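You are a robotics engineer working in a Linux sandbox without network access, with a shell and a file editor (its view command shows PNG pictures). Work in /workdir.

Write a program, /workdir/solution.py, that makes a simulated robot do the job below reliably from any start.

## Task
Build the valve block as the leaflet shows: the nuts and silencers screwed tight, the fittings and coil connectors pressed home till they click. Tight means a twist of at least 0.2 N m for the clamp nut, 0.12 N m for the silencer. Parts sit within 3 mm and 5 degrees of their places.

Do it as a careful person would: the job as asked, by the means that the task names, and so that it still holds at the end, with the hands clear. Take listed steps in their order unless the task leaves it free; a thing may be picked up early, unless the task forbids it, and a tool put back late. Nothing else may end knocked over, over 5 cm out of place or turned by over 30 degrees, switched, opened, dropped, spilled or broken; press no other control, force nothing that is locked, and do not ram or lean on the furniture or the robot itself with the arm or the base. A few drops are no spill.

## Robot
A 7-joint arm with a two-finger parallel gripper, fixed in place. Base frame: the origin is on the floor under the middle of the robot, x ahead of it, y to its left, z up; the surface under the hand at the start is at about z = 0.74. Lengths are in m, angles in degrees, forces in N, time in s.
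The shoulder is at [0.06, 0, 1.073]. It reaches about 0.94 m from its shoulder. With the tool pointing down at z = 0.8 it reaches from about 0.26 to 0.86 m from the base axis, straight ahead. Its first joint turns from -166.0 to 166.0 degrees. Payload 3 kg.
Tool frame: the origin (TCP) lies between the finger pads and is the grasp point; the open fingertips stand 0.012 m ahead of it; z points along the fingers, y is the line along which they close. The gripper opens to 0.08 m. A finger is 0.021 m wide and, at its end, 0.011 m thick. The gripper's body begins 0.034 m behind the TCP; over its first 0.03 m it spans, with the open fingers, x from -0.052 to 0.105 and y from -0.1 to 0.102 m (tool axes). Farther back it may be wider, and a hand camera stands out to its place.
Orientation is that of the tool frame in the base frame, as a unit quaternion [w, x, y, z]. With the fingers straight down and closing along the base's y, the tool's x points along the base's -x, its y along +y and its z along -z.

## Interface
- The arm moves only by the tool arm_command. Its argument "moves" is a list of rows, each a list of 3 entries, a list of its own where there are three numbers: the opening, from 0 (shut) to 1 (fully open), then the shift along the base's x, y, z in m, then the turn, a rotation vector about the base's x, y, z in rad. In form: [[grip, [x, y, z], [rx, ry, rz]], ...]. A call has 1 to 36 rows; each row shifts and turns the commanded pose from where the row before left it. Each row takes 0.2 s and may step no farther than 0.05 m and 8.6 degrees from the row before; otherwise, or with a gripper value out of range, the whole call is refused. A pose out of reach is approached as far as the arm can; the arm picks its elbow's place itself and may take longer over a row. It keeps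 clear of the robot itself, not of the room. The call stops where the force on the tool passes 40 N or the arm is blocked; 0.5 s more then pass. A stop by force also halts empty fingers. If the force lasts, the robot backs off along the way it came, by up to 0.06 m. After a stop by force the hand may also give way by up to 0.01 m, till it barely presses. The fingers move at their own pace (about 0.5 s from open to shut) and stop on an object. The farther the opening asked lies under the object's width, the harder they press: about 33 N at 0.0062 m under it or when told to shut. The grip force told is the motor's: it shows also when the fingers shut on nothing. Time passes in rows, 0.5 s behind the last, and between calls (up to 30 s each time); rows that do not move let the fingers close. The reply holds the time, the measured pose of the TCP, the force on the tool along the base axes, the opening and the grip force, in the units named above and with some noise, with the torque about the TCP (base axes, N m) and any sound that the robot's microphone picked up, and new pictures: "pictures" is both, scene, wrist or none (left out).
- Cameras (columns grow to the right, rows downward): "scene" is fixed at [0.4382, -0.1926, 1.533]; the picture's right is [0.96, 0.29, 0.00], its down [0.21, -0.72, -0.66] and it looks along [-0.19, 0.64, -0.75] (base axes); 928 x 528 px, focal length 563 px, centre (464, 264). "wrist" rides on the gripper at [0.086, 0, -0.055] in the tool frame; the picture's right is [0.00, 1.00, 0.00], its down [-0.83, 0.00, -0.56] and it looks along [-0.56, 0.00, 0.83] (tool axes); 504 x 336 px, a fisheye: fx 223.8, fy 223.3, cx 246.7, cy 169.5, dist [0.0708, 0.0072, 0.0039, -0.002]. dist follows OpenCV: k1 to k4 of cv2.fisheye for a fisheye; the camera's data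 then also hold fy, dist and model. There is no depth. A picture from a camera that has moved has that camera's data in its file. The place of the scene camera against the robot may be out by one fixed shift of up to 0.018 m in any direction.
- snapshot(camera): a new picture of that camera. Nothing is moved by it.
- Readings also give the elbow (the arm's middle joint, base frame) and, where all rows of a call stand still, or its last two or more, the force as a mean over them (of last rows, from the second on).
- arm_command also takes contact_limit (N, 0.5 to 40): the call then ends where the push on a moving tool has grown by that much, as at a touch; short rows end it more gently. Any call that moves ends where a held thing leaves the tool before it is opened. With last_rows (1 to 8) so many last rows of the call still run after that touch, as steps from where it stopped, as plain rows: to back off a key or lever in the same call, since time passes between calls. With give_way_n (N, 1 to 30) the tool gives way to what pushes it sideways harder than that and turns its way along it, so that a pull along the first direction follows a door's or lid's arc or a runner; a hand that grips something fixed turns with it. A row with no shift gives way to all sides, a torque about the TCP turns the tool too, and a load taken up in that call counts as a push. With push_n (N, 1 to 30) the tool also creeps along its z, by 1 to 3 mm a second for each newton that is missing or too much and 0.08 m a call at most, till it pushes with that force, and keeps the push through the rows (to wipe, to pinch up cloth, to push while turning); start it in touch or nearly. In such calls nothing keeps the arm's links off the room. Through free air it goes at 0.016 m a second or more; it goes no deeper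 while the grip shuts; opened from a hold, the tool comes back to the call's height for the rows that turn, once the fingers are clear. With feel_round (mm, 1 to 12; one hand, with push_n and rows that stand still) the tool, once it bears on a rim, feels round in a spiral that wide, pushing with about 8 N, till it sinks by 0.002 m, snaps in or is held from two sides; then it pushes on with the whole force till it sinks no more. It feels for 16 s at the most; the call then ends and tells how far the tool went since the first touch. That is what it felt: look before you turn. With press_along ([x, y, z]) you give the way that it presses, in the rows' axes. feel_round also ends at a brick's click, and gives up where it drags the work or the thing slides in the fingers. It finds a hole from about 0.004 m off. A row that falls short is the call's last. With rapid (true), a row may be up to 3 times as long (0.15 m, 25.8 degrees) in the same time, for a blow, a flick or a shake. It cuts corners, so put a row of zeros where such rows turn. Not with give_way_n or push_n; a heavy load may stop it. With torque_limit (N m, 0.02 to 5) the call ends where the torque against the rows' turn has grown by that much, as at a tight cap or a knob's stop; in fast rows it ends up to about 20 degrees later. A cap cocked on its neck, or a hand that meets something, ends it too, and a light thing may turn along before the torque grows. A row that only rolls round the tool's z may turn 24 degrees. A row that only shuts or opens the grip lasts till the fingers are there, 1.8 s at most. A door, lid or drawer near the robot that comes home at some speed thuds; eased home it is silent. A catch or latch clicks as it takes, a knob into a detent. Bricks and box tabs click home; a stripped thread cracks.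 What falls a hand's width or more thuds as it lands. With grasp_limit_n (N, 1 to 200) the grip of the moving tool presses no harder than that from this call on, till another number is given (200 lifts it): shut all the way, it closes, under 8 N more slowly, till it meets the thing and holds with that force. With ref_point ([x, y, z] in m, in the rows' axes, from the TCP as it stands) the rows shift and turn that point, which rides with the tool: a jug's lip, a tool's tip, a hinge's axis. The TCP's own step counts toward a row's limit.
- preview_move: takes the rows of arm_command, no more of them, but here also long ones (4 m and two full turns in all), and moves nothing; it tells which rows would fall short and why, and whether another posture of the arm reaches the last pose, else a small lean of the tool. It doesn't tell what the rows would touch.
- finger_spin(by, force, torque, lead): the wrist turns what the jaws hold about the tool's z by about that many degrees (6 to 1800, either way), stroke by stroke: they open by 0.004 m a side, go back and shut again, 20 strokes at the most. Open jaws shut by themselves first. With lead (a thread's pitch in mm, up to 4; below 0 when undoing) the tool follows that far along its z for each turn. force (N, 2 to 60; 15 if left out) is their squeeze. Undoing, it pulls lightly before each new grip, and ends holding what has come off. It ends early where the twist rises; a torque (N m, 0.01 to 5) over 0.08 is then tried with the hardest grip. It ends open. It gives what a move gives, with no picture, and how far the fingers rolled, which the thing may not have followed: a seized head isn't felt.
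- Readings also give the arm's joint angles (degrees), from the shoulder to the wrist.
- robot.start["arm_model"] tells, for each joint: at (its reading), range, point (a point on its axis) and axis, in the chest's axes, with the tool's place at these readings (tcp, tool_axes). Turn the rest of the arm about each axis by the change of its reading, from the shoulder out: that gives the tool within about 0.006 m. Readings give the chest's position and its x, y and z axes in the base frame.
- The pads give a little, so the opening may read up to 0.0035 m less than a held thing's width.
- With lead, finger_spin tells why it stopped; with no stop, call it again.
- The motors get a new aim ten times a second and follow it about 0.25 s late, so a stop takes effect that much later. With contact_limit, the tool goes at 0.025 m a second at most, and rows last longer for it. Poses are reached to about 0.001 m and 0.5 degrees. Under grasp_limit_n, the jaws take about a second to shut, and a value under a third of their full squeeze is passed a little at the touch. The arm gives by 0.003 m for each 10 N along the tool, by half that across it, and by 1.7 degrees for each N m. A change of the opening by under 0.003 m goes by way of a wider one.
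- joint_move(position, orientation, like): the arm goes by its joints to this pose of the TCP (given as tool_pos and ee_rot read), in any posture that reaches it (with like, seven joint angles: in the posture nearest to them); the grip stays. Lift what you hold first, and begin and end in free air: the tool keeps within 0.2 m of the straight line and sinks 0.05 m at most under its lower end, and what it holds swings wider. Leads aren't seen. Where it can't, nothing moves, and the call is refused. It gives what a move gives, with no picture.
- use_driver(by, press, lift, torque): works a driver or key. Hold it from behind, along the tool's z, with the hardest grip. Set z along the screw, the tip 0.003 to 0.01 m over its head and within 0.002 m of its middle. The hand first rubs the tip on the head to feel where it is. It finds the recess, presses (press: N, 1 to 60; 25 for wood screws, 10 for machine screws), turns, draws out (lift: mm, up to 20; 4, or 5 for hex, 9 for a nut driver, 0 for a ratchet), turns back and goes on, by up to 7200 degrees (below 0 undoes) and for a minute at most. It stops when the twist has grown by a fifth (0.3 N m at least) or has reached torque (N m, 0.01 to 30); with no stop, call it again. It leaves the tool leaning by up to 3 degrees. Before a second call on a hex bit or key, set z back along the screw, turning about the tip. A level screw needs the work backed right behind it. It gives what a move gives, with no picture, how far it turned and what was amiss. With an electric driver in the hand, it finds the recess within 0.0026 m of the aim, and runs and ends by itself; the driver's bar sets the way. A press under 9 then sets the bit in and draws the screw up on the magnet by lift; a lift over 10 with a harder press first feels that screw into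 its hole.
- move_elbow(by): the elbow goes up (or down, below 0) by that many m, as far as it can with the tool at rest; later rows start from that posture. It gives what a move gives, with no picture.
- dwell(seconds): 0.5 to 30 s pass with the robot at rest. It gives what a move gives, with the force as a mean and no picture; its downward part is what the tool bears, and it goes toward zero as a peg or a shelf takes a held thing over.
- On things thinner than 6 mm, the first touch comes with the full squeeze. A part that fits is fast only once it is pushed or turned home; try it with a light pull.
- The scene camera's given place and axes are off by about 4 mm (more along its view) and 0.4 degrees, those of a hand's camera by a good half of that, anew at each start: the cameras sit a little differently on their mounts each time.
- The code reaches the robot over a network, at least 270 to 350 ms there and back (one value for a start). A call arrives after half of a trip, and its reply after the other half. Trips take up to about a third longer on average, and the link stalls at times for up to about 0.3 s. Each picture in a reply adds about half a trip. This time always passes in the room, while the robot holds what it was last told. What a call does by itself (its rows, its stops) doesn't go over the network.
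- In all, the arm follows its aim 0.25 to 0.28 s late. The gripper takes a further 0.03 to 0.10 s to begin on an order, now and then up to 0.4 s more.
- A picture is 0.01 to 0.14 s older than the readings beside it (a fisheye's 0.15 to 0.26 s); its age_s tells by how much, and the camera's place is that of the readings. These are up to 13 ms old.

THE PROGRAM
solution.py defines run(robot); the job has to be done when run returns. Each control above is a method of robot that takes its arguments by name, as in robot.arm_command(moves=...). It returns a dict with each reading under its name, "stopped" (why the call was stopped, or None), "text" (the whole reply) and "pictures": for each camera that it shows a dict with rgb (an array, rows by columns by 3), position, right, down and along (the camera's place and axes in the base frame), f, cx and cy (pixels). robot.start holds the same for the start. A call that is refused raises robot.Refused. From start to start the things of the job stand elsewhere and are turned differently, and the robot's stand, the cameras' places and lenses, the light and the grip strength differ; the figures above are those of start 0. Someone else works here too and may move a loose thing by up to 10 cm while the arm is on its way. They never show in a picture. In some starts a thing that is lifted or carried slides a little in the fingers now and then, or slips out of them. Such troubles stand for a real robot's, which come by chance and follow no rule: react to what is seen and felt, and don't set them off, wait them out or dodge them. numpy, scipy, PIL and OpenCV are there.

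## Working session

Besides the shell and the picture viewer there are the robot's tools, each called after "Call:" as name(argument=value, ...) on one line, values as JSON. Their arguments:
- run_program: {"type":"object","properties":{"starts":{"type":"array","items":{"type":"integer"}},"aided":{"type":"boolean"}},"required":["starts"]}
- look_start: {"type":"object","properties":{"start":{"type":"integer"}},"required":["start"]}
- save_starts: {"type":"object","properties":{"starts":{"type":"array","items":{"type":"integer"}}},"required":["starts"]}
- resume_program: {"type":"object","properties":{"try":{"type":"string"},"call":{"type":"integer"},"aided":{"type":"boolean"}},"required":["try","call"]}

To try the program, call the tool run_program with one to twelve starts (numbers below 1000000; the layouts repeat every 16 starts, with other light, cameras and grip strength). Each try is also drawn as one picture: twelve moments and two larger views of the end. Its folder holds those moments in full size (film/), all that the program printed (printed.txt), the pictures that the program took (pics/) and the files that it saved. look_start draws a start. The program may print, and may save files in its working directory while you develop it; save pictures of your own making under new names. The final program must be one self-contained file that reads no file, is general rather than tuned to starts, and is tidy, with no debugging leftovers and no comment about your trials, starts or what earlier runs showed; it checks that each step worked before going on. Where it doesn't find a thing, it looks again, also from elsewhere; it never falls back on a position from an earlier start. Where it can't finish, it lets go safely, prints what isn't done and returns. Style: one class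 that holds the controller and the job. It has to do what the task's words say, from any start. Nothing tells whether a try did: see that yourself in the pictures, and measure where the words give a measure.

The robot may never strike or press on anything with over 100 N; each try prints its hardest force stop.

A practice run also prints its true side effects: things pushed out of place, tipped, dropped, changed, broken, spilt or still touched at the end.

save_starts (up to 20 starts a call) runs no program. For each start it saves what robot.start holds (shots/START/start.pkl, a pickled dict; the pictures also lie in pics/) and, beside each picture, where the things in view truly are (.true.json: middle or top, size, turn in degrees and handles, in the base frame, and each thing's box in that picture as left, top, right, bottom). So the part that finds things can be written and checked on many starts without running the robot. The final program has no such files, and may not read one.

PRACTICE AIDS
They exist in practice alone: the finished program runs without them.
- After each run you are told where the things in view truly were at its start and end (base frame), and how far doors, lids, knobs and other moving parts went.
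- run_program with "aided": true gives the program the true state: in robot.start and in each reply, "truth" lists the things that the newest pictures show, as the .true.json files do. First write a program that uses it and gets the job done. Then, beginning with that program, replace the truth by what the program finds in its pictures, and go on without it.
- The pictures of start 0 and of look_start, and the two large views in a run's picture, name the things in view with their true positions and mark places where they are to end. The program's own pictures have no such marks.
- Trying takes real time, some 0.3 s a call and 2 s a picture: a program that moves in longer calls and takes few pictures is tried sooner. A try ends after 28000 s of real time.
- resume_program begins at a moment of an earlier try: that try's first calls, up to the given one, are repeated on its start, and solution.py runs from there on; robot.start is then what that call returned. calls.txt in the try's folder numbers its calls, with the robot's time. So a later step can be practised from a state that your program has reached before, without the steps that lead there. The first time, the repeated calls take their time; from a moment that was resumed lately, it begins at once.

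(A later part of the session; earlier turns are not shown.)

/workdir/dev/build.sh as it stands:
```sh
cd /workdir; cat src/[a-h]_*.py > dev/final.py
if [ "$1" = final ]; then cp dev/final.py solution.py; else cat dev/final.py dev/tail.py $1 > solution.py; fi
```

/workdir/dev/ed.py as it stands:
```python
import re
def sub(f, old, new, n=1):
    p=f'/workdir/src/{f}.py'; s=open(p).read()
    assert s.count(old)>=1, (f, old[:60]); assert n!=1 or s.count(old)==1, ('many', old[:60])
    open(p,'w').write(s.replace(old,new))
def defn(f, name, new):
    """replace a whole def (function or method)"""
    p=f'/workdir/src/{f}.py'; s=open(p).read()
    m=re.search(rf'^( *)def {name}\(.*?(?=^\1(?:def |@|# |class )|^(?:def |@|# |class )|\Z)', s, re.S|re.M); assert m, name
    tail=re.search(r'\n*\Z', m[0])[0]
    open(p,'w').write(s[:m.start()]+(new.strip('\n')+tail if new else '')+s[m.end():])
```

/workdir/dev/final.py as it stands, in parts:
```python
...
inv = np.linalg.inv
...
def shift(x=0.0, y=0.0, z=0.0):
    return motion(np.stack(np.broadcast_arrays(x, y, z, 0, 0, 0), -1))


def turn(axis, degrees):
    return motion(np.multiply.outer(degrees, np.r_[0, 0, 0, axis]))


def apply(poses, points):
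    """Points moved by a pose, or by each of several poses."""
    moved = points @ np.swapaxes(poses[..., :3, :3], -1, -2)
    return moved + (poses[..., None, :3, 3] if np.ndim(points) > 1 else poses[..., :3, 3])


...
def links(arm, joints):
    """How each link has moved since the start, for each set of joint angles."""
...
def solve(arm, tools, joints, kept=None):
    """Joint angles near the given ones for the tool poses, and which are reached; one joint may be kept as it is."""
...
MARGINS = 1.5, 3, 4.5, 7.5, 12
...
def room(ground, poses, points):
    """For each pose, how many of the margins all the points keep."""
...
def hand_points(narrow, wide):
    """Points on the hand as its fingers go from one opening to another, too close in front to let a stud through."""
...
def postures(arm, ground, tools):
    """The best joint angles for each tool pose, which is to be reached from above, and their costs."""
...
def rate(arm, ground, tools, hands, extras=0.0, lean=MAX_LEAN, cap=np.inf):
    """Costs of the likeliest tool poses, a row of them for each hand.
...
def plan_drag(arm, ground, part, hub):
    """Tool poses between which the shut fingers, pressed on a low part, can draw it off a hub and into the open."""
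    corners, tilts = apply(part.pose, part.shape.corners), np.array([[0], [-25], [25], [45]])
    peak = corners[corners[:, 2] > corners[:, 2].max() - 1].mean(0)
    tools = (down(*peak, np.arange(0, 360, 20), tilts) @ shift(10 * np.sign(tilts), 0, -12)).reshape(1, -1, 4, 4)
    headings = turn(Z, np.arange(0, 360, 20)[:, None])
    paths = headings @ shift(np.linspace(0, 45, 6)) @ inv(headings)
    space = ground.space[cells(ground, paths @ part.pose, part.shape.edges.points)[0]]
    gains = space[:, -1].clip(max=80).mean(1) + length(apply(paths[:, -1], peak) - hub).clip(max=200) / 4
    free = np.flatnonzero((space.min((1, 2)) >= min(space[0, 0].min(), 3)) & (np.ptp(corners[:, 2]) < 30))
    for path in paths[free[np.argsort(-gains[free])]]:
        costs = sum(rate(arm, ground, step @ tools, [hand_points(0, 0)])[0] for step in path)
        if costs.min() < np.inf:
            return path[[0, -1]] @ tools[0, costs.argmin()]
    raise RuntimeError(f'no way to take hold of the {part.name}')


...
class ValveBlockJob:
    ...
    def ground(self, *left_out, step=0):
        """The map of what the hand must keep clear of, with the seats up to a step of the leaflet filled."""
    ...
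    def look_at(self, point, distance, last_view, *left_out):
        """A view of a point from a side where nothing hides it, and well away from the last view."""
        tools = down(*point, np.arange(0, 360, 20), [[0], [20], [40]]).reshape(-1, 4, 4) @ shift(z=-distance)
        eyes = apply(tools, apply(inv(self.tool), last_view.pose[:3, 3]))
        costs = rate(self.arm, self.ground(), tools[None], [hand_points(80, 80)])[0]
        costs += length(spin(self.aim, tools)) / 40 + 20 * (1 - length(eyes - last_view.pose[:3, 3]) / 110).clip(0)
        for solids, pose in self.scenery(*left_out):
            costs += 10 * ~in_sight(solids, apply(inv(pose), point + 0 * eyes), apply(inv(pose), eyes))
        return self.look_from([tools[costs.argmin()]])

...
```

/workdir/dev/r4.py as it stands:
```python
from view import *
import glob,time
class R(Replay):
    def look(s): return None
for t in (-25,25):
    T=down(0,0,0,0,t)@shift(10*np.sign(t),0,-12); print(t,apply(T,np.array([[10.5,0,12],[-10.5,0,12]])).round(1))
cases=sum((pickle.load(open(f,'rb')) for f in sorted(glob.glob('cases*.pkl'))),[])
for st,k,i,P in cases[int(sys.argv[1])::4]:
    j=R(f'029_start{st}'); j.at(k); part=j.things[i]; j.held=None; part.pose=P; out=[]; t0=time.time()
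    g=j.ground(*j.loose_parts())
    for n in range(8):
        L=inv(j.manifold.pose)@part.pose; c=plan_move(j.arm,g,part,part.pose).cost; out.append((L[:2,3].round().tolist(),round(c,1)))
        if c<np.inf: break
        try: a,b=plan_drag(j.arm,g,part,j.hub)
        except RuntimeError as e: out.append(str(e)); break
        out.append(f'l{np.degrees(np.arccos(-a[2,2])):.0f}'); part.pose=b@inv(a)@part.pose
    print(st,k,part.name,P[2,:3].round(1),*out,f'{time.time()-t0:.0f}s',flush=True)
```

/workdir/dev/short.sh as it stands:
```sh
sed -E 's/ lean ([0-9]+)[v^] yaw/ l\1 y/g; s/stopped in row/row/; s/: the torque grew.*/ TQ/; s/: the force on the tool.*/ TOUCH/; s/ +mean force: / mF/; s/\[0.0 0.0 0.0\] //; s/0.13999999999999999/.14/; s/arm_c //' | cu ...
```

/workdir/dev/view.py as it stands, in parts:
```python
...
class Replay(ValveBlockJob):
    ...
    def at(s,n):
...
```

Call:
run_program(starts=[11,4], aided=true)

```text
start 11: the program ran to its end; ended at 751 s after 291 calls; force stops 0; side effects: none; picture: runs/031_start11/film.png
truly, at the start (base frame, m): solenoid valve middle [0.266, 0.667, 0.763], turned 122.0 degrees; solenoid valve middle [0.189, 0.687, 0.763], turned 97.0 degrees; blanking block middle [0.222, 0.588, 0.753], turned -176.0 degrees; solenoid valve middle [0.134, 0.657, 0.763], turned 47.0 degrees; clamp bar middle [0.467, 0.586, 0.751], turned -85.0 degrees; clamp nut middle [0.318, 0.384, 0.748], turned -57.0 degrees; clamp nut middle [0.647, 0.401, 0.748], turned 45.0 degrees; silencer middle [0.619, 0.552, 0.763], turned 165.0 degrees; silencer middle [0.473, 0.236, 0.752], turned 130.0 degrees; push-in fitting middle [0.409, 0.308, 0.756], turned -29.0 degrees; push-in fitting middle [0.499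, 0.459, 0.756], turned 11.0 degrees; push-in fitting middle [0.661, 0.278, 0.756], turned 176.0 degrees; coil connector middle [0.323, 0.715, 0.753], turned 152.0 degrees; coil connector middle [0.264, 0.438, 0.753], turned -90.0 degrees; coil connector middle [0.366, 0.809, 0.753], turned -121.0 degrees; valve manifold middle [0.371, 0.463, 0.78], turned -45.0 degrees
truly, at the end (base frame, m): solenoid valve middle [0.266, 0.667, 0.763], turned 122.0 degrees; solenoid valve middle [0.189, 0.687, 0.763], turned 97.0 degrees; blanking block middle [0.185, 0.574, 0.753], turned -176.0 degrees; solenoid valve middle [0.134, 0.657, 0.763], turned 47.0 degrees; clamp bar middle [0.467, 0.586, 0.751], turned -85.0 degrees; clamp nut middle [0.351, 0.354, 0.748], turned -57.0 degrees; clamp nut middle [0.647, 0.401, 0.748], turned 45.0 degrees; silencer middle [0.619, 0.552, 0.763], turned 165.0 degrees; silencer middle [0.352, 0.642, 0.752], turned -9.0 degrees; push-in fitting middle [0.409, 0.308, 0.756], turned -29.0 degrees; push-in fitting middle [0.577, 0.431, 0.747], turned -44.0 degrees; push-in fitting middle [0.661, 0.278, 0.756], turned 176.0 degrees; coil connector middle [0.323, 0.715, 0.753], turned 152.0 degrees; coil connector middle [0.242, 0.477, 0.753], turned -90.0 degrees; coil connector middle [0.366, 0.809, 0.753], turned -121.0 degrees; parts holder middle [0.573, 0.295, 0.748], turned -47.0 degrees
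method ok
connector [-22 39 0]
method ok
nut [33 -29 0]
method ok
blanking block [-38 -14 0]
fitting 0 up [0.0 -0.0 1.0] 98.6
  parked, width [14.0]
  off by [3 3 0]
fitting 1 up [-1.0 -0.0 0.0] 83.8
  parked, width [14.0]
  off by [-2 -4 0]
fitting 2 up [-1.0 -0.0 0.0] 83.7
  parked, width [14.0]
  off by [-1 -3 0]
silencer 0 up [-1.0 -0.0 -0.2] 86.0
  parked, width [24.4]
  off by [9 2 0]
silencer 1 up [-1.0 -0.0 0.0] 85.2
  parked, width [24.4]
  off by [4 4 -0]
silencer 2 up [-1.0 0.0 -0.2] 86.1
   the silencer slipped out of the fingers
  off by [-12 -15 -12]

start 4: the program ran to its end; ended at 743 s after 293 calls; force stops 1, the hardest at 40 N; side effects: none; picture: runs/031_start4/film.png
truly, at the start (base frame, m): solenoid valve middle [0.357, 0.735, 0.763], turned -65.0 degrees; solenoid valve middle [0.202, 0.55, 0.763], turned 106.0 degrees; blanking block middle [0.227, 0.63, 0.753], turned 0.0 degrees; solenoid valve middle [0.311, 0.668, 0.763], turned 23.0 degrees; clamp bar middle [0.4, 0.469, 0.756], turned 123.0 degrees; clamp nut middle [0.544, 0.327, 0.748], turned -36.0 degrees; clamp nut middle [0.617, 0.329, 0.748], turned -145.0 degrees; silencer middle [0.589, 0.289, 0.763], turned 139.0 degrees; silencer middle [0.683, 0.327, 0.763], turned 68.0 degrees; push-in fitting middle [0.55, 0.447, 0.756], turned -148.0 degrees; push-in fitting middle [0.636, 0.23, 0.756], turned 157.0 degrees; push-in fitting middle [0.481, 0.334, 0.756], turned 131.0 degrees; coil connector middle [0.419, 0.552, 0.753], turned -56.0 degrees; coil connector middle [0.155, 0.479, 0.753], turned 39.0 degrees; coil connector middle [0.484, 0.514, 0.753], turned -178.0 degrees; parts holder middle [0.527, 0.201, 0.748], turned -45.0 degrees
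truly, at the end (base frame, m): solenoid valve middle [0.357, 0.735, 0.763], turned -65.0 degrees; solenoid valve middle [0.202, 0.55, 0.763], turned 106.0 degrees; blanking block middle [0.233, 0.67, 0.753], turned 0.0 degrees; solenoid valve middle [0.311, 0.668, 0.763], turned 23.0 degrees; clamp bar middle [0.4, 0.469, 0.756], turned 123.0 degrees; clamp nut middle [0.551, 0.371, 0.748], turned -36.0 degrees; clamp nut middle [0.617, 0.329, 0.748], turned -145.0 degrees; silencer middle [0.182, 0.479, 0.752], turned -62.0 degrees; silencer middle [0.683, 0.327, 0.763], turned 68.0 degrees; push-in fitting middle [0.55, 0.447, 0.756], turned -148.0 degrees; push-in fitting middle [0.636, 0.23, 0.756], turned 157.0 degrees; push-in fitting middle [0.286, 0.582, 0.747], turned 165.0 degrees; coil connector middle [0.419, 0.552, 0.753], turned -56.0 degrees; coil connector middle [0.13, 0.507, 0.753], turned 39.0 degrees; coil connector middle [0.484, 0.514, 0.753], turned -178.0 degrees; parts holder middle [0.527, 0.201, 0.748], turned -45.0 degrees
method ok
connector [-26 28 -0]
method ok
nut [7 44 -0]
method ok
blanking block [6 40 0]
fitting 0 up [-0.0 0.0 1.0] 99.1
  parked, width [14.0]
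  off by [1 -1 3]
fitting 1 up [-1.0 0.2 -0.2] 84.9
  parked, width [14.0]
  off by [-1 -1 0]
fitting 2 up [-1.0 0.0 0.0] 83.6
  parked, width [14.0]
  off by [-1 -2 0]
silencer 0 up [0.0 0.0 1.0] 101.0
  parked, width [24.4]
  off by [-3 11 -0]
silencer 1 up [-1.0 -0.0 -0.2] 86.6
  parked, width [24.4]
  off by [6 6 -0]
silencer 2 up [-1.0 -0.0 -0.2] 88.2
  parked, width [24.4]
  off by [0 1 0]
```

```bash
cd /workdir; for s in 11 4; do echo == $s; grep -A7 ">drag" runs/031_start$s/log.txt | grep -E "conta=10" | cut -c1-220; grep -B6 -A3 "tool pass" runs/031_start$s/log.txt | sh dev/short.sh 170; done; grep -B22 "MISHAP" runs/031_start11/log.txt | sh dev/short.sh 150; grep -E "^ +#.* g0 .*w1[0-9]\.|^ +#.* 1x r0 g0 " runs/031_start4/log.txt | grep "1x  *\[0.0 0.0 0.0\]" | cut -c1-150
```

```text
== 11
 #31 96s arm_c 23x [-22.5 39.0 -0.0] r0 g0 conta=10 -> [-101.7 -81.2 39.0] lean 0v yaw -235.1 F[0.4 -2.4 5.5] Tz0.01 w0.0 g19  
 #50 156s arm_c 23x [34.5 -28.9 -0.0] r0 g0 conta=10 -> [63.2 -90.7 28.0] lean 0v yaw -235.0 F[-0.4 2.2 6.2] Tz-0.01 w0.0 g19  
 #69 218s arm_c 23x [-42.3 -15.4 0.0] r0 g0 conta=10 -> [-211.7 -57.9 37.9] lean 0v yaw -195.1 F[0.8 0.0 3.8] Tz0.03 w0.0 g19  
== 4
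 #31 96s arm_c 23x [-34.5 28.9 0.0] r0 g0 conta=10 -> [-252.0 -43.7 39.5] lean 0v yaw -194.9 F[-0.9 0.7 0.3] Tz0.00 w0.0 g0 STOP stopped in row 22: the force on the tool pass 
 #50 158s arm_c 23x [7.8 44.3 -0.0] r0 g0 conta=10 -> [142.9 161.3 28.0] lean 0v yaw -235.1 F[-0.2 -0.8 3.9] Tz-0.01 w0.0 g0  
 #69 218s arm_c 23x [7.8 44.3 0.0] r0 g0 conta=10 -> [-294.9 151.3 38.0] lean 0v yaw -175.2 F[-1.1 -1.1 4.3] Tz0.01 w0.0 g0  the forearm leant on something, up to 10 N
<get_bearings  cpu 35.0
>drag connector [-213.7 -41.9 0.1] l0 y -5.9
 #27 85s joint   -> [-214.6 -42.5 119.8] l0 y -195.0 F[-0.7 -0.5 0.6] Tz0.02 w80.0 g0  
 #28 86s 5x [0.0 0.0 -66.9] r0 g0  -> [-213.8 -41.9 52.3] l0 y -194.9 F[-0.1 0.3 -1.3] Tz0.02 w0.0 g16  
 #29 90s 12x [0.0 0.0 -18.0] r0 g0 conta=2 -> [-213.7 -42.3 38.9] l0 y -194.9 F[0.3 -0.4 0.9] Tz-0.03 w0.0 g16 STOP row 11 TOUCH
 #30 92s 6x r0 g0 push_=3 -> [-213.8 -42.3 38.9] l0 y -194.9 F[-0.5 -0.4 2.8] Tz0.02 w0.0 g16 mF[0.04, -0.98, 2.99]
 #31 96s 23x [-34.5 28.9 0.0] r0 g0 conta=10 -> [-252.0 -43.7 39.5] l0 y -194.9 F[-0.9 0.7 0.3] Tz0.00 w0.0 g0 STOP row 22 TOUCH
#32 98s 4x [0.0 0.0 20.0] r0 g0  -> [-252.2 -44.6 58.8] l0 y -194.9 F[-0.3 0.4 -0.2] Tz0.00 w0.0 g0  
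#33 100s 4x [0.0 0.0 81.9] r0 g0  -> [-252.3 -44.6 141.3] l0 y -194.9 F[-0.1 0.0 -0.3] Tz-0.02 w0.0 g0  
#34 101s 1x [15.7 -12.4 0.0] r0 g0  -> [-233.4 -41.3 141.2] l0 y -194.9 F[0.1 -0.6 -0.3] Tz-0.01 w0.0 g0  
  #266 look
  #267 711s joint   -> [-138.6 130.2 111.7] l0 y -235.0 F[0.6 -0.3 -0.4] Tz0.03 w48.5 g0  
  #268 look
    identify q0.67 seen3.57 [-142.6 107.7 16.2] l80 y 81.6
 <inspect  silencer [-142.6 107.7 16.2] l80 y 81.6 cpu 3.1
 >pick plan silencer cost 86.1 seats False w24/48 at [-139.7 127.4 19.8] l10 y -248.8
  #269 716s joint   -> [-139.7 128.0 112.6] l10 y -248.8 F[0.8 -0.5 0.5] Tz-0.04 w48.5 g0  
  #270 717s 4x [0.0 0.0 -62.4] r0 g48  -> [-139.6 126.3 49.1] l10 y -248.8 F[-0.3 0.0 -0.1] Tz0.01 w48.5 g0  
  #271 look
  >refit silencer [-142.6 107.7 16.2] l80 y 81.6 
     settle q0.69 seen1.51 moved [-0.2 0.5 -0.0] [0.0 -0.0 -1.0]
  <refit True silencer [-143.1 107.9 16.2] l80 y 80.7 cpu 0.1
  #272 720s 2x [-0.0 0.2 -6.0] r1 g48  -> [-138.8 126.7 44.0] l10 y -249.7 F[-0.1 0.3 0.8] Tz-0.02 w48.5 g0  
  #273 721s 5x [0.0 0.0 -24.0] r0 g48 conta=4.0 -> [-139.6 127.3 19.9] l10 y -249.7 F[0.3 0.1 0.1] Tz0.03 w48.5 g0  
  #274 723s 1x r0 g0  -> [-139.6 127.3 20.0] l10 y -249.7 F[0.4 0.1 -0.6] Tz0.01 w26.8 g24 mF[-0.1, -0.06, 0.12]
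  #275 725s 3x [0.0 0.0 12.0] r0 g0 conta=10 -> [-139.5 127.9 31.8] l10 y -249.7 F[-0.4 0.5 -0.3] Tz-0.03 w26.8 g24  
   grasp [18.6 0.0 7.1] [-1.000 0.000 0.000]
 >park
  >choose_place
  <choose_place release [-150.6 105.2 12.2] l90 y 59.8 spare 0 end [-150.6 105.2 12.2] l90 y 59.8 cpu 2.2
  #276 728s 1x [0.0 0.0 12.5] r0 g0  -> [-138.8 127.5 43.8] l10 y -249.7 F[0.3 0.3 -0.2] Tz-0.03 w27.2 g0  
  #277 729s joint   -> [-138.8 127.7 43.9] l10 y -249.7 F[0.6 0.4 -0.6] Tz0.00 w0.1 g18 STOP the held thing left the tool; the commanded p 
  MISHAP the silencer slipped out of the fingers
  #92 277s arm_c 1x [0.0 0.0 0.0] r0 g0  -> [118.9 89.5 25.6] lean 30v yaw -124.9 F[0.1 -0.2 -0.3] Tz0.00 w12.9 g20  mean force: [-0.17, -0.14, -0.27]
  #129 358s arm_c 1x [0.0 0.0 0.0] r0 g0  -> [-197.1 128.7 16.6] lean 4v yaw -91.9 F[0.1 -0.1 0.2] Tz0.03 w12.7 g20  mean force: [0.05, 0.19, 0.2]
  #165 454s arm_c 1x [0.0 0.0 0.0] r0 g0  -> [-192.6 122.6 13.8] lean 0v yaw -260.9 F[-0.1 -0.8 -0.4] Tz0.02 w12.8 g20  mean force: [0.09, -0.02, -0.3
```

```bash
cd /workdir; grep -l "leant" runs/*/log.txt; grep -h "leant" runs/*/log.txt | sh dev/short.sh 230 | head -30; grep -c "tool pass" runs/02*/log.txt | grep -v ":0"; cat runs/02[3-9]*/log.txt | grep -E "^ *#[0-9]+ [0-9]+s" | sed -E 's/.* g[0-9]+ //; s/STOP stopped in row [0-9]+: //; s/mean force: \[[^]]*\]//; s/[0-9.-]+/N/g' | cut -c1-110 | sort | uniq -c | sort -rn | head -30
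```

```text
runs/020_start172/log.txt
runs/031_start4/log.txt
  #224 516s 7x [0.1 -0.3 -49.7] r2 g0  -> [-113.0 -28.0 88.3] l62 y -180.4 F[-0.2 0.0 0.3] Tz0.02 w23.3 g22 STOP row 7: the arm was blocked; the co the wrist leant on something, up to 17 N
 #237 564s joint   -> [-123.8 -28.3 216.5] l62 y -180.3 F[0.8 0.2 -0.4] Tz-0.04 w23.3 g22  the wrist leant on something, up to 17 N
 #238 566s 6x [0.0 0.0 -91.4] r0 g0  -> [-124.1 -27.9 210.8] l62 y -180.4 F[0.5 -1.2 -0.4] Tz0.06 w23.3 g23 STOP row 2: the arm was blocked; the co the wrist leant on something, up to 22 N
#239 567s 4x [0.0 0.0 20.0] r0 g0  -> [-124.5 -27.3 231.2] l62 y -180.3 F[-0.5 -1.0 -1.1] Tz-0.03 w23.3 g22  the wrist leant on something, up to 13 N
#240 570s joint   -> [-13.9 -6.7 231.2] l0 y -253.0 F[0.3 0.7 0.0] Tz-0.04 w23.3 g22  the wrist leant on something, up to 11 N
 #251 609s joint   -> [-123.9 -28.1 215.7] l62 y -180.2 F[-0.6 0.4 -0.7] Tz0.03 w23.3 g22 STOP the arm was blocked (hand on something outsid the wrist leant on something, up to 13 N
#252 611s 4x [0.0 0.0 20.0] r0 g0  -> [-124.4 -28.5 235.9] l62 y -180.2 F[0.2 -0.3 0.3] Tz0.00 w23.3 g22  the wrist leant on something, up to 15 N
 #264 647s joint   -> [-124.5 -28.9 214.5] l62 y -180.5 F[-0.4 -0.5 0.4] Tz0.00 w23.3 g22 STOP the arm was blocked (hand on something outsid the wrist leant on something, up to 21 N
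#265 649s 4x [0.0 0.0 20.0] r0 g0  -> [-124.9 -29.2 235.0] l62 y -180.3 F[-0.6 0.4 -0.5] Tz0.02 w23.3 g22  the wrist leant on something, up to 12 N
#266 652s joint   -> [24.0 20.6 234.3] l0 y 73.8 F[0.5 -0.1 -0.1] Tz0.01 w23.3 g22  the wrist leant on something, up to 8 N
 #277 686s joint   -> [-123.9 -28.5 216.7] l62 y -180.2 F[-0.2 0.3 -0.1] Tz-0.03 w23.3 g22  the wrist leant on something, up to 19 N
 #278 687s 6x [0.0 0.0 -91.4] r0 g0  -> [-123.8 -27.7 211.4] l62 y -180.1 F[0.2 -0.8 -0.1] Tz-0.01 w23.3 g22 STOP row 2: the arm was blocked; the co the wrist leant on something, up to 26 N
#279 689s 4x [0.0 0.0 20.0] r0 g0  -> [-124.0 -28.1 232.1] l62 y -180.2 F[-0.3 0.4 0.3] Tz-0.06 w23.3 g22  the wrist leant on something, up to 18 N
#280 692s joint   -> [-17.2 5.8 231.4] l0 y 73.4 F[-0.2 -0.2 -0.6] Tz0.00 w23.3 g22  the wrist leant on something, up to 10 N
 #291 725s joint   -> [-123.7 -27.5 217.1] l62 y -180.2 F[-0.8 0.7 -0.2] Tz-0.02 w23.3 g22  the wrist leant on something, up to 24 N
 #292 726s 6x [0.0 0.0 -91.4] r0 g0  -> [-123.8 -27.4 211.0] l62 y -180.4 F[-0.4 0.0 0.1] Tz-0.01 w23.3 g22 STOP row 2: the arm was blocked; the co the wrist leant on something, up to 28 N
#293 728s 4x [0.0 0.0 20.0] r0 g0  -> [-123.8 -26.1 230.6] l62 y -180.4 F[0.4 -0.3 -0.7] Tz0.00 w23.3 g22  the wrist leant on something, up to 17 N
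#294 731s joint   -> [-12.9 13.9 231.4] l0 y 79.8 F[0.1 -0.5 -0.2] Tz0.00 w23.3 g22  the wrist leant on something, up to 21 N
 #305 761s joint   -> [-124.3 -28.5 215.4] l62 y -180.5 F[-0.2 -0.2 -0.4] Tz-0.04 w23.3 g22 STOP the arm was blocked (hand on something outsid the wrist leant on something, up to 10 N
#306 762s 4x [0.0 0.0 20.0] r0 g0  -> [-124.5 -28.1 235.2] l62 y -180.5 F[-0.8 0.6 -0.3] Tz0.02 w23.3 g22  the wrist leant on something, up to 8 N
#307 765s joint   -> [26.3 -11.2 235.2] l0 y -262.8 F[-0.4 -0.3 -0.6] Tz0.00 w23.3 g22  the wrist leant on something, up to 6 N
 #318 796s joint   -> [-123.3 -28.3 216.0] l62 y -180.3 F[-0.2 0.0 -0.4] Tz0.04 w23.3 g22 STOP the arm was blocked (hand on something outsid the wrist leant on something, up to 14 N
#319 798s 4x [0.0 0.0 20.0] r0 g0  -> [-123.1 -28.2 234.8] l63 y -180.2 F[-0.1 -0.4 -0.7] Tz-0.01 w23.3 g22  the wrist leant on something, up to 16 N
#320 801s joint   -> [-27.5 13.4 235.8] l0 y 77.4 F[-0.8 0.2 0.3] Tz-0.01 w23.3 g22  the wrist leant on something, up to 19 N
 #331 832s joint   -> [-124.4 -29.2 216.1] l62 y -180.2 F[-0.6 0.0 0.0] Tz-0.01 w23.3 g22 STOP the arm was blocked (hand on something outsid the wrist leant on something, up to 21 N
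#332 833s 4x [0.0 0.0 20.0] r0 g0  -> [-124.3 -29.0 235.2] l62 y -180.2 F[0.1 -0.2 0.1] Tz0.03 w23.3 g22  the wrist leant on something, up to 16 N
#333 837s joint   -> [32.4 -2.9 235.9] l0 y 88.4 F[-0.5 0.2 0.5] Tz0.00 w23.3 g22  the wrist leant on something, up to 11 N
 #344 872s joint   -> [-124.0 -28.3 216.9] l62 y -180.4 F[0.5 0.1 -0.8] Tz0.01 w23.3 g22  the wrist leant on something, up to 26 N
 #345 873s 6x [0.0 0.0 -91.4] r0 g0  -> [-124.1 -28.4 208.8] l62 y -180.6 F[0.4 -0.5 0.4] Tz0.03 w23.3 g22 STOP row 2: the arm was blocked; the co the wrist leant on something, up to 26 N
 #346 889s joint   -> [254.8 153.0 209.1] l28 y -179.2 F[0.2 -0.5 -0.9] Tz0.00 w23.3 g22  the wrist leant on something, up to 6 N
runs/023_start185/log.txt:1
runs/024_start185/log.txt:1
  20414  
    319 the torque grew by the amou 
    317 the force on the tool chang 
    233 the force on the tool chan 
     89   | heard: snap
     77 the force on the tool chan heard: snap
     50 the torque grew by the amo 
     47 the force on the tool chang heard: snap
      9 it sank and bears again, or  | the tool went since the first touch: [N, N, N]
      7   | the tool went since the first touch: [N, N, N]
      3 the held thing left the too 
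      3 it sank and bears again, or  | the tool went since the first touch: [N, N, N] | heard: snap
      3 STOP the held thing left the tool; the commanded p heard: thud
      2 the force on the tool passe 
      1  heard: thud, thud
      1  heard: thud
      1  heard: snap
```

```bash
cd /workdir/dev; export OMP_NUM_THREADS=1; grep -B6 -A1 "leant" ../runs/031_start4/log.txt | sh short.sh 200; python3 - <<'E'
from view import *
j=Replay('031_start4'); print([k for k in j.looks if 60<k<80]); j.at(min(k for k in j.looks if k>69))
print(j.table.pose.round(2),j.table.width,j.table.depth,len(j.table.walls))
g=j.ground()
t=j.manifold.pose@shift(-294.9,151.3,38)@turn(Z,-175.2)@turn(Y,180)
for tt in (t,t@turn(Z,180)):
    q,c=postures(j.arm,g,tt[None]); print(q.round(),c)
    m=links(j.arm,q)[0]
    for k in range(7): print(k,apply(inv(j.table.pose),apply(m[k],j.arm.pivots[k])).round())
    print('tool',apply(inv(j.table.pose),tt[:3,3]).round(), 'wrist x min',apply(inv(j.table.pose)@m[5],j.arm.wrist)[:,0].min().round(),'hand',apply(inv(j.table.pose)@tt,hand_points(0,0))[:,0].min().round())
E
```

```text
<survey   cpu 19.8
>drag blanking block [-270.1 115.6 0.1] l0 y -135.3
 #65 204s joint   -> [-271.1 115.6 214.6] l0 y -175.2 F[1.1 -0.6 0.7] Tz0.00 w0.0 g0  
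 #66 207s 11x [0.0 0.0 -161.7] r0 g0  -> [-270.3 115.4 53.5] l0 y -175.0 F[0.0 0.6 0.0] Tz0.00 w0.0 g0  
 #67 210s 12x [0.0 0.0 -18.0] r0 g0 conta=2 -> [-269.9 116.1 37.9] l0 y -175.0 F[-0.6 0.6 -0.8] Tz0.00 w0.0 g0 STOP row 12 TOUCH
 #68 212s 6x r0 g0 push_=3 -> [-270.0 116.5 37.9] l0 y -175.0 F[0.2 -0.6 3.6] Tz0.01 w0.0 g0 mF[-0.33, -1.08, 3.24]
 #69 218s 23x [7.8 44.3 0.0] r0 g0 conta=10 -> [-294.9 151.3 38.0] l0 y -175.2 F[-1.1 -1.1 4.3] Tz0.01 w0.0 g0  the forearm leant on something, up to 10 N
#70 219s 4x [0.0 0.0 20.0] r0 g0  -> [-295.4 152.0 56.3] l0 y -175.2 F[0.4 0.3 -0.7] Tz0.00 w0.0 g0  the forearm leant on something, up to 10 N
#71 221s 4x [0.0 0.0 83.2] r0 g0  -> [-295.7 151.5 139.7] l0 y -175.0 F[0.9 0.0 -0.5] Tz0.00 w0.0 g0  the forearm leant on something, up to 10 N
#72 222s 1x [5.3 -19.3 0.0] r0 g0  -> [-277.9 141.9 140.3] l0 y -175.0 F[-0.6 -0.1 -0.3] Tz0.01 w0.0 g0  
[62, 64, 75, 77, 79]
[[  0.7    0.71   0.   254.2 ]
 [ -0.71   0.7    0.   276.03]
 [  0.     0.     1.     0.  ]
 [  0.     0.     0.     1.  ]] 695.4059562729041 609.9824239386708 2
[[ 50.  54.  30.  89. -34.  46. -46.]] [2.6952108]
0 [  59. -332.  333.]
1 [  59. -332.  333.]
2 [ 34. -77. 518.]
3 [-12. -40. 460.]
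4 [-228.  207.  245.]
5 [-228.  207.  245.]
6 [-295.  265.  138.]
tool [-295.  265.   38.] wrist x min -353.0 hand -353.0
[[0. 0. 0. 0. 0. 0. 0.]] [inf]
0 [  59. -332.  333.]
1 [  59. -332.  333.]
2 [  59. -332.  649.]
3 [ 117. -274.  649.]
4 [  59. -332. 1033.]
5 [  59. -332. 1033.]
6 [  -3. -395. 1140.]
tool [-295.  265.   38.] wrist x min -61.0 hand -404.0
```

```bash
cd /workdir; head -3 runs/031_start4/calls.txt | cut -c1-300; grep -n "joint_move" runs/031_start4/calls.txt | sed -n '18,28p' | cut -c1-330; ls runs/031_start4/film
```

```text
1 7.3 s snapshot
2 10.9 s arm_command
3 13.3 s joint_move
55:55 166.6 s joint_move
57:57 169.8 s joint_move
59:59 173.3 s joint_move
61:61 177.0 s joint_move
63:63 180.5 s joint_move
65:65 204.1 s joint_move
74:74 226.6 s joint_move
76:76 229.8 s joint_move
78:78 232.3 s joint_move
80:80 235.8 s joint_move
82:82 238.2 s joint_move
00_0s.png
01_27s.png
02_50s.png
03_105s.png
04_153s.png
05_181s.png
06_262s.png
07_311s.png
08_394s.png
09_517s.png
10_606s.png
11_743s.png
```

```bash
cd /workdir/dev; export OMP_NUM_THREADS=1; python3 - <<'E'
from view import *
j=Replay('031_start4'); j.at(64); print('q before',j.joints)
part=[t for t in j.things if t.name=='blanking block'][0]
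part.pose=j.manifold.pose@shift(-270.1,115.6,0.1)@turn(Z,-135.3)
a,b=plan_drag(j.arm,j.ground(part),part,j.hub)
T=inv(j.table.pose); g=j.ground()
print('walls',[ (w.corners.min(0).round(),w.corners.max(0).round()) for w in j.table.walls])
q,c=postures(j.arm,g,a[None]); print(q.round(),c, (inv(j.manifold.pose)@a)[:3,3].round())
for name,t in (('start',a),('end',b)):
  for kept in (None,2):
    qq,ok=solve(j.arm,t[None],q,kept); m=links(j.arm,qq)[0]
    print(name,kept,qq.round(),[apply(T,apply(m[k],j.arm.pivots[k])).round().tolist() for k in (2,3,4,6)],'wrist',apply(T@m[5],j.arm.wrist)[:,0].min().round(),'hand',apply(T@t,hand_points(0,0))[:,0].min().round())
  print(postures(j.arm,g,t[None]))
E
```

```text
q before [ 31.   -4.3   2.7 142.7   0.5  41.5 -19. ]
walls [(array([-548.,  637.,    0.]), array([548., 837., 900.])), (array([-575., -915.,    0.]), array([-375.,  915.,  900.]))]
[[ 75.  42.   0. 102.  -0.  35. -65.]] [0.06590735] [-270.  116.   38.]
start None [[ 75.  42.   0. 102.  -0.  35. -65.]] [[-48.0, -149.0, 567.0], [-79.0, -96.0, 511.0], [-226.0, 153.0, 245.0], [-270.0, 229.0, 138.0]] wrist -348.0 hand -328.0
start 2 [[ 75.  42.   0. 102.  -0.  35. -65.]] [[-48.0, -149.0, 567.0], [-79.0, -96.0, 511.0], [-226.0, 153.0, 245.0], [-270.0, 229.0, 138.0]] wrist -348.0 hand -328.0
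(array([[ 7.51963411e+01,  4.23141937e+01,  0.00000000e+00,
         1.02405022e+02, -3.17053462e-02,  3.52820484e+01,
        -6.47693897e+01]]), array([0.06590735]))
end None [[ 76.  49.   0.  90.  -0.  41. -64.]] [[-62.0, -128.0, 541.0], [-90.0, -81.0, 479.0], [-251.0, 190.0, 245.0], [-296.0, 266.0, 138.0]] wrist -373.0 hand -354.0
end 2 [[ 76.  49.   0.  90.  -0.  41. -64.]] [[-62.0, -128.0, 541.0], [-90.0, -81.0, 479.0], [-251.0, 190.0, 245.0], [-296.0, 266.0, 138.0]] wrist -373.0 hand -354.0
(array([[ 50.66470675,  54.39541585,  30.        ,  88.23640393,
        -33.98308363,  46.70310384, -45.94085792]]), array([2.69576485]))
```

View /workdir/runs/031_start4/film.png

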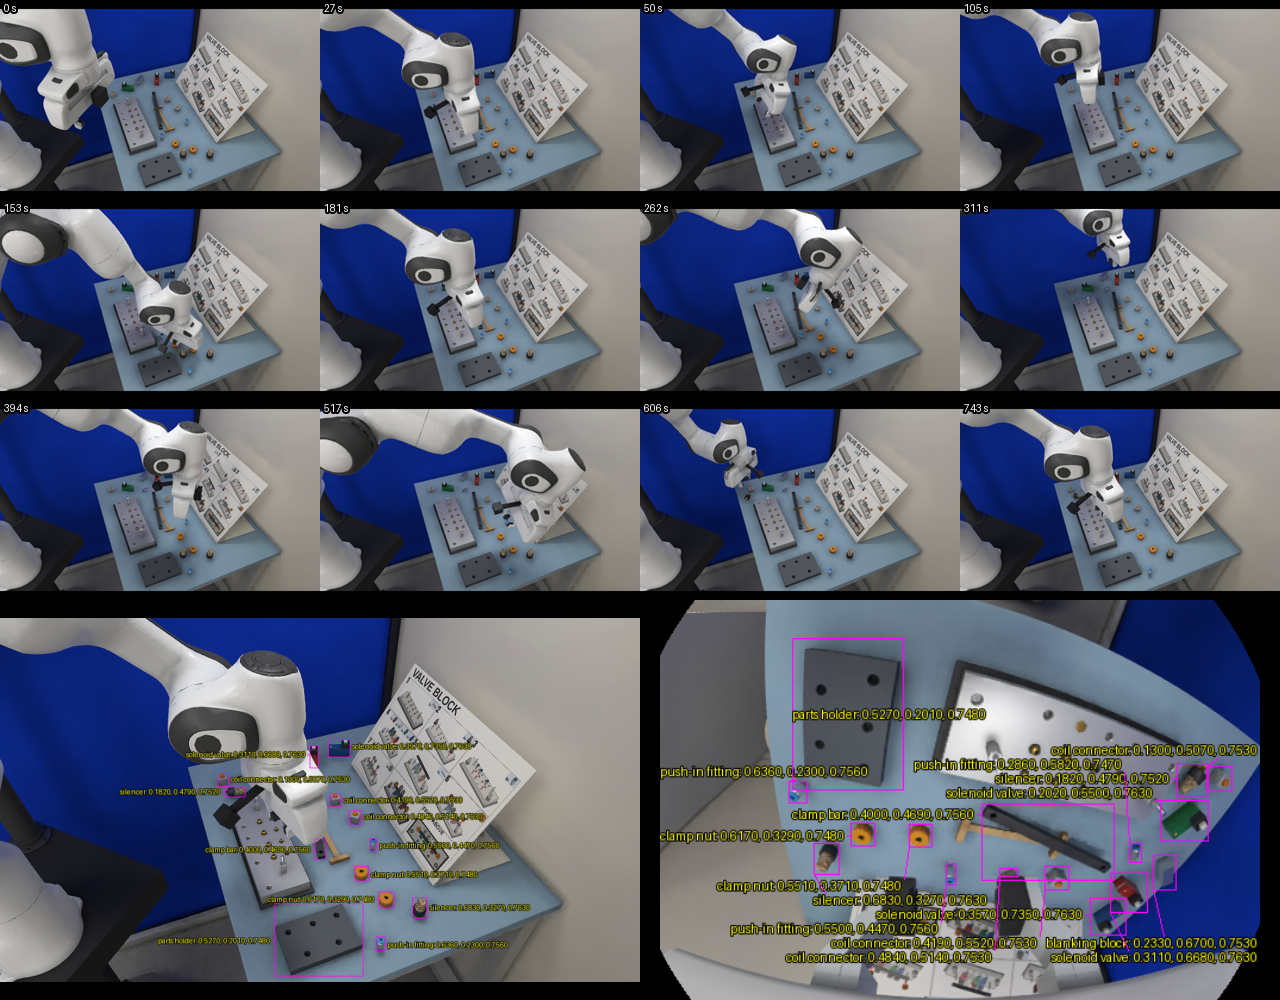

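```bash
cd /workdir/dev; export OMP_NUM_THREADS=1; cat > e3.py <<'E'
from ed import *
sub('g_plan','''.reshape(1, -1, 4, 4)
    headings = turn(Z, np.arange(0, 360, 20)[:, None])
''','''.reshape(-1, 4, 4)
    joints, headings = postures(arm, ground, tools)[0], turn(Z, np.arange(0, 360, 20)[:, None])
''')
sub('g_plan','''        costs = sum(rate(arm, ground, step @ tools, [hand_points(0, 0)])[0] for step in path)
        if costs.min() < np.inf:
            return path[[0, -1]] @ tools[0, costs.argmin()]
''','''        costs = sum(rate(arm, ground, step @ tools[None], [hand_points(0, 0)])[0] for step in path)
        last, reached = solve(arm, path[-1] @ tools, joints)
        costs[~reached | (room(ground, links(arm, last)[:, 5], arm.wrist) < len(MARGINS))] = np.inf
        if costs.min() < np.inf:
            return path[[0, -1]] @ tools[costs.argmin()]
''')
E
python3 e3.py; sh build.sh; awk 'length>120' final.py; timeout 300 python3 r4.py 1 | sed 's/np.float64//g' | cut -c1-220
```

```text
-25 [[-0.5  0.  -0.2]
 [18.6  0.   8.7]]
25 [[-18.6   0.    8.7]
 [  0.5   0.   -0.2]]
301 588 connector [-1. -0. -0.] ([-132.0, 66.0], inf) l0 ([-144.0, 110.0], (2.0)) 5s
305 474 nut [-1.  0.  0.] ([41.0, 79.0], (53.3)) 9s
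311 347 clamp bar [-0.  0.  1.] ([-61.0, -86.0], inf) l45 ([-106.0, -90.0], (11.7)) 7s
300 358 clamp bar [0. 0. 1.] ([-13.0, -79.0], inf) no way to take hold of the clamp bar 7s
307 533 nut [-1. -0.  0.] ([187.0, 65.0], (50.7)) 5s
307 606 nut [-1. -0.  0.] ([189.0, -62.0], (43.9)) 3s
308 227 fitting [-1.  0. -0.] ([174.0, -17.0], inf) l25 ([200.0, -53.0], (64.1)) 13s
309 201 fitting [-1. -0. -0.] ([7.0, 89.0], (43.7)) 3s
304 200 fitting [-1.  0.  0.] ([-51.0, -93.0], inf) l0 ([-92.0, -112.0], (8.0)) 8s
309 432 nut [-0.  0.  1.] ([71.0, 92.0], inf) l0 ([111.0, 112.0], (0.3)) 3s
308 481 nut [-0. -0. -1.] ([-69.0, 113.0], inf) l0 ([-113.0, 124.0], (0.4)) 4s
303 176 fitting [-1. -0.  0.] ([73.0, -108.0], (40.7)) 8s
309 199 fitting [-1.  0.  0.] ([2.0, 119.0], inf) l0 ([-10.0, 163.0], (0.2)) 8s
300 194 fitting [-1.  0.  0.] ([73.0, -64.0], inf) lnan ([110.0, -90.0], (13.0)) 15s
306 393 clamp bar [-0.  0.  1.] ([-5.0, -93.0], inf) no way to take hold of the clamp bar 9s
301 225 fitting [-1. -0.  0.] ([238.0, -57.0], (64.6)) 7s
308 624 connector [ 0. -0.  1.] ([-34.0, -79.0], inf) l0 ([-79.0, -84.0], (14.3)) 4s
304 221 fitting [-1. -0. -0.] ([-74.0, 63.0], (55.4)) 6s
/workdir/dev/r4.py:16: RuntimeWarning: invalid value encountered in arccos
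  out.append(f'l{np.degrees(np.arccos(-a[2,2])):.0f}'); part.pose=b@inv(a)@part.pose
```

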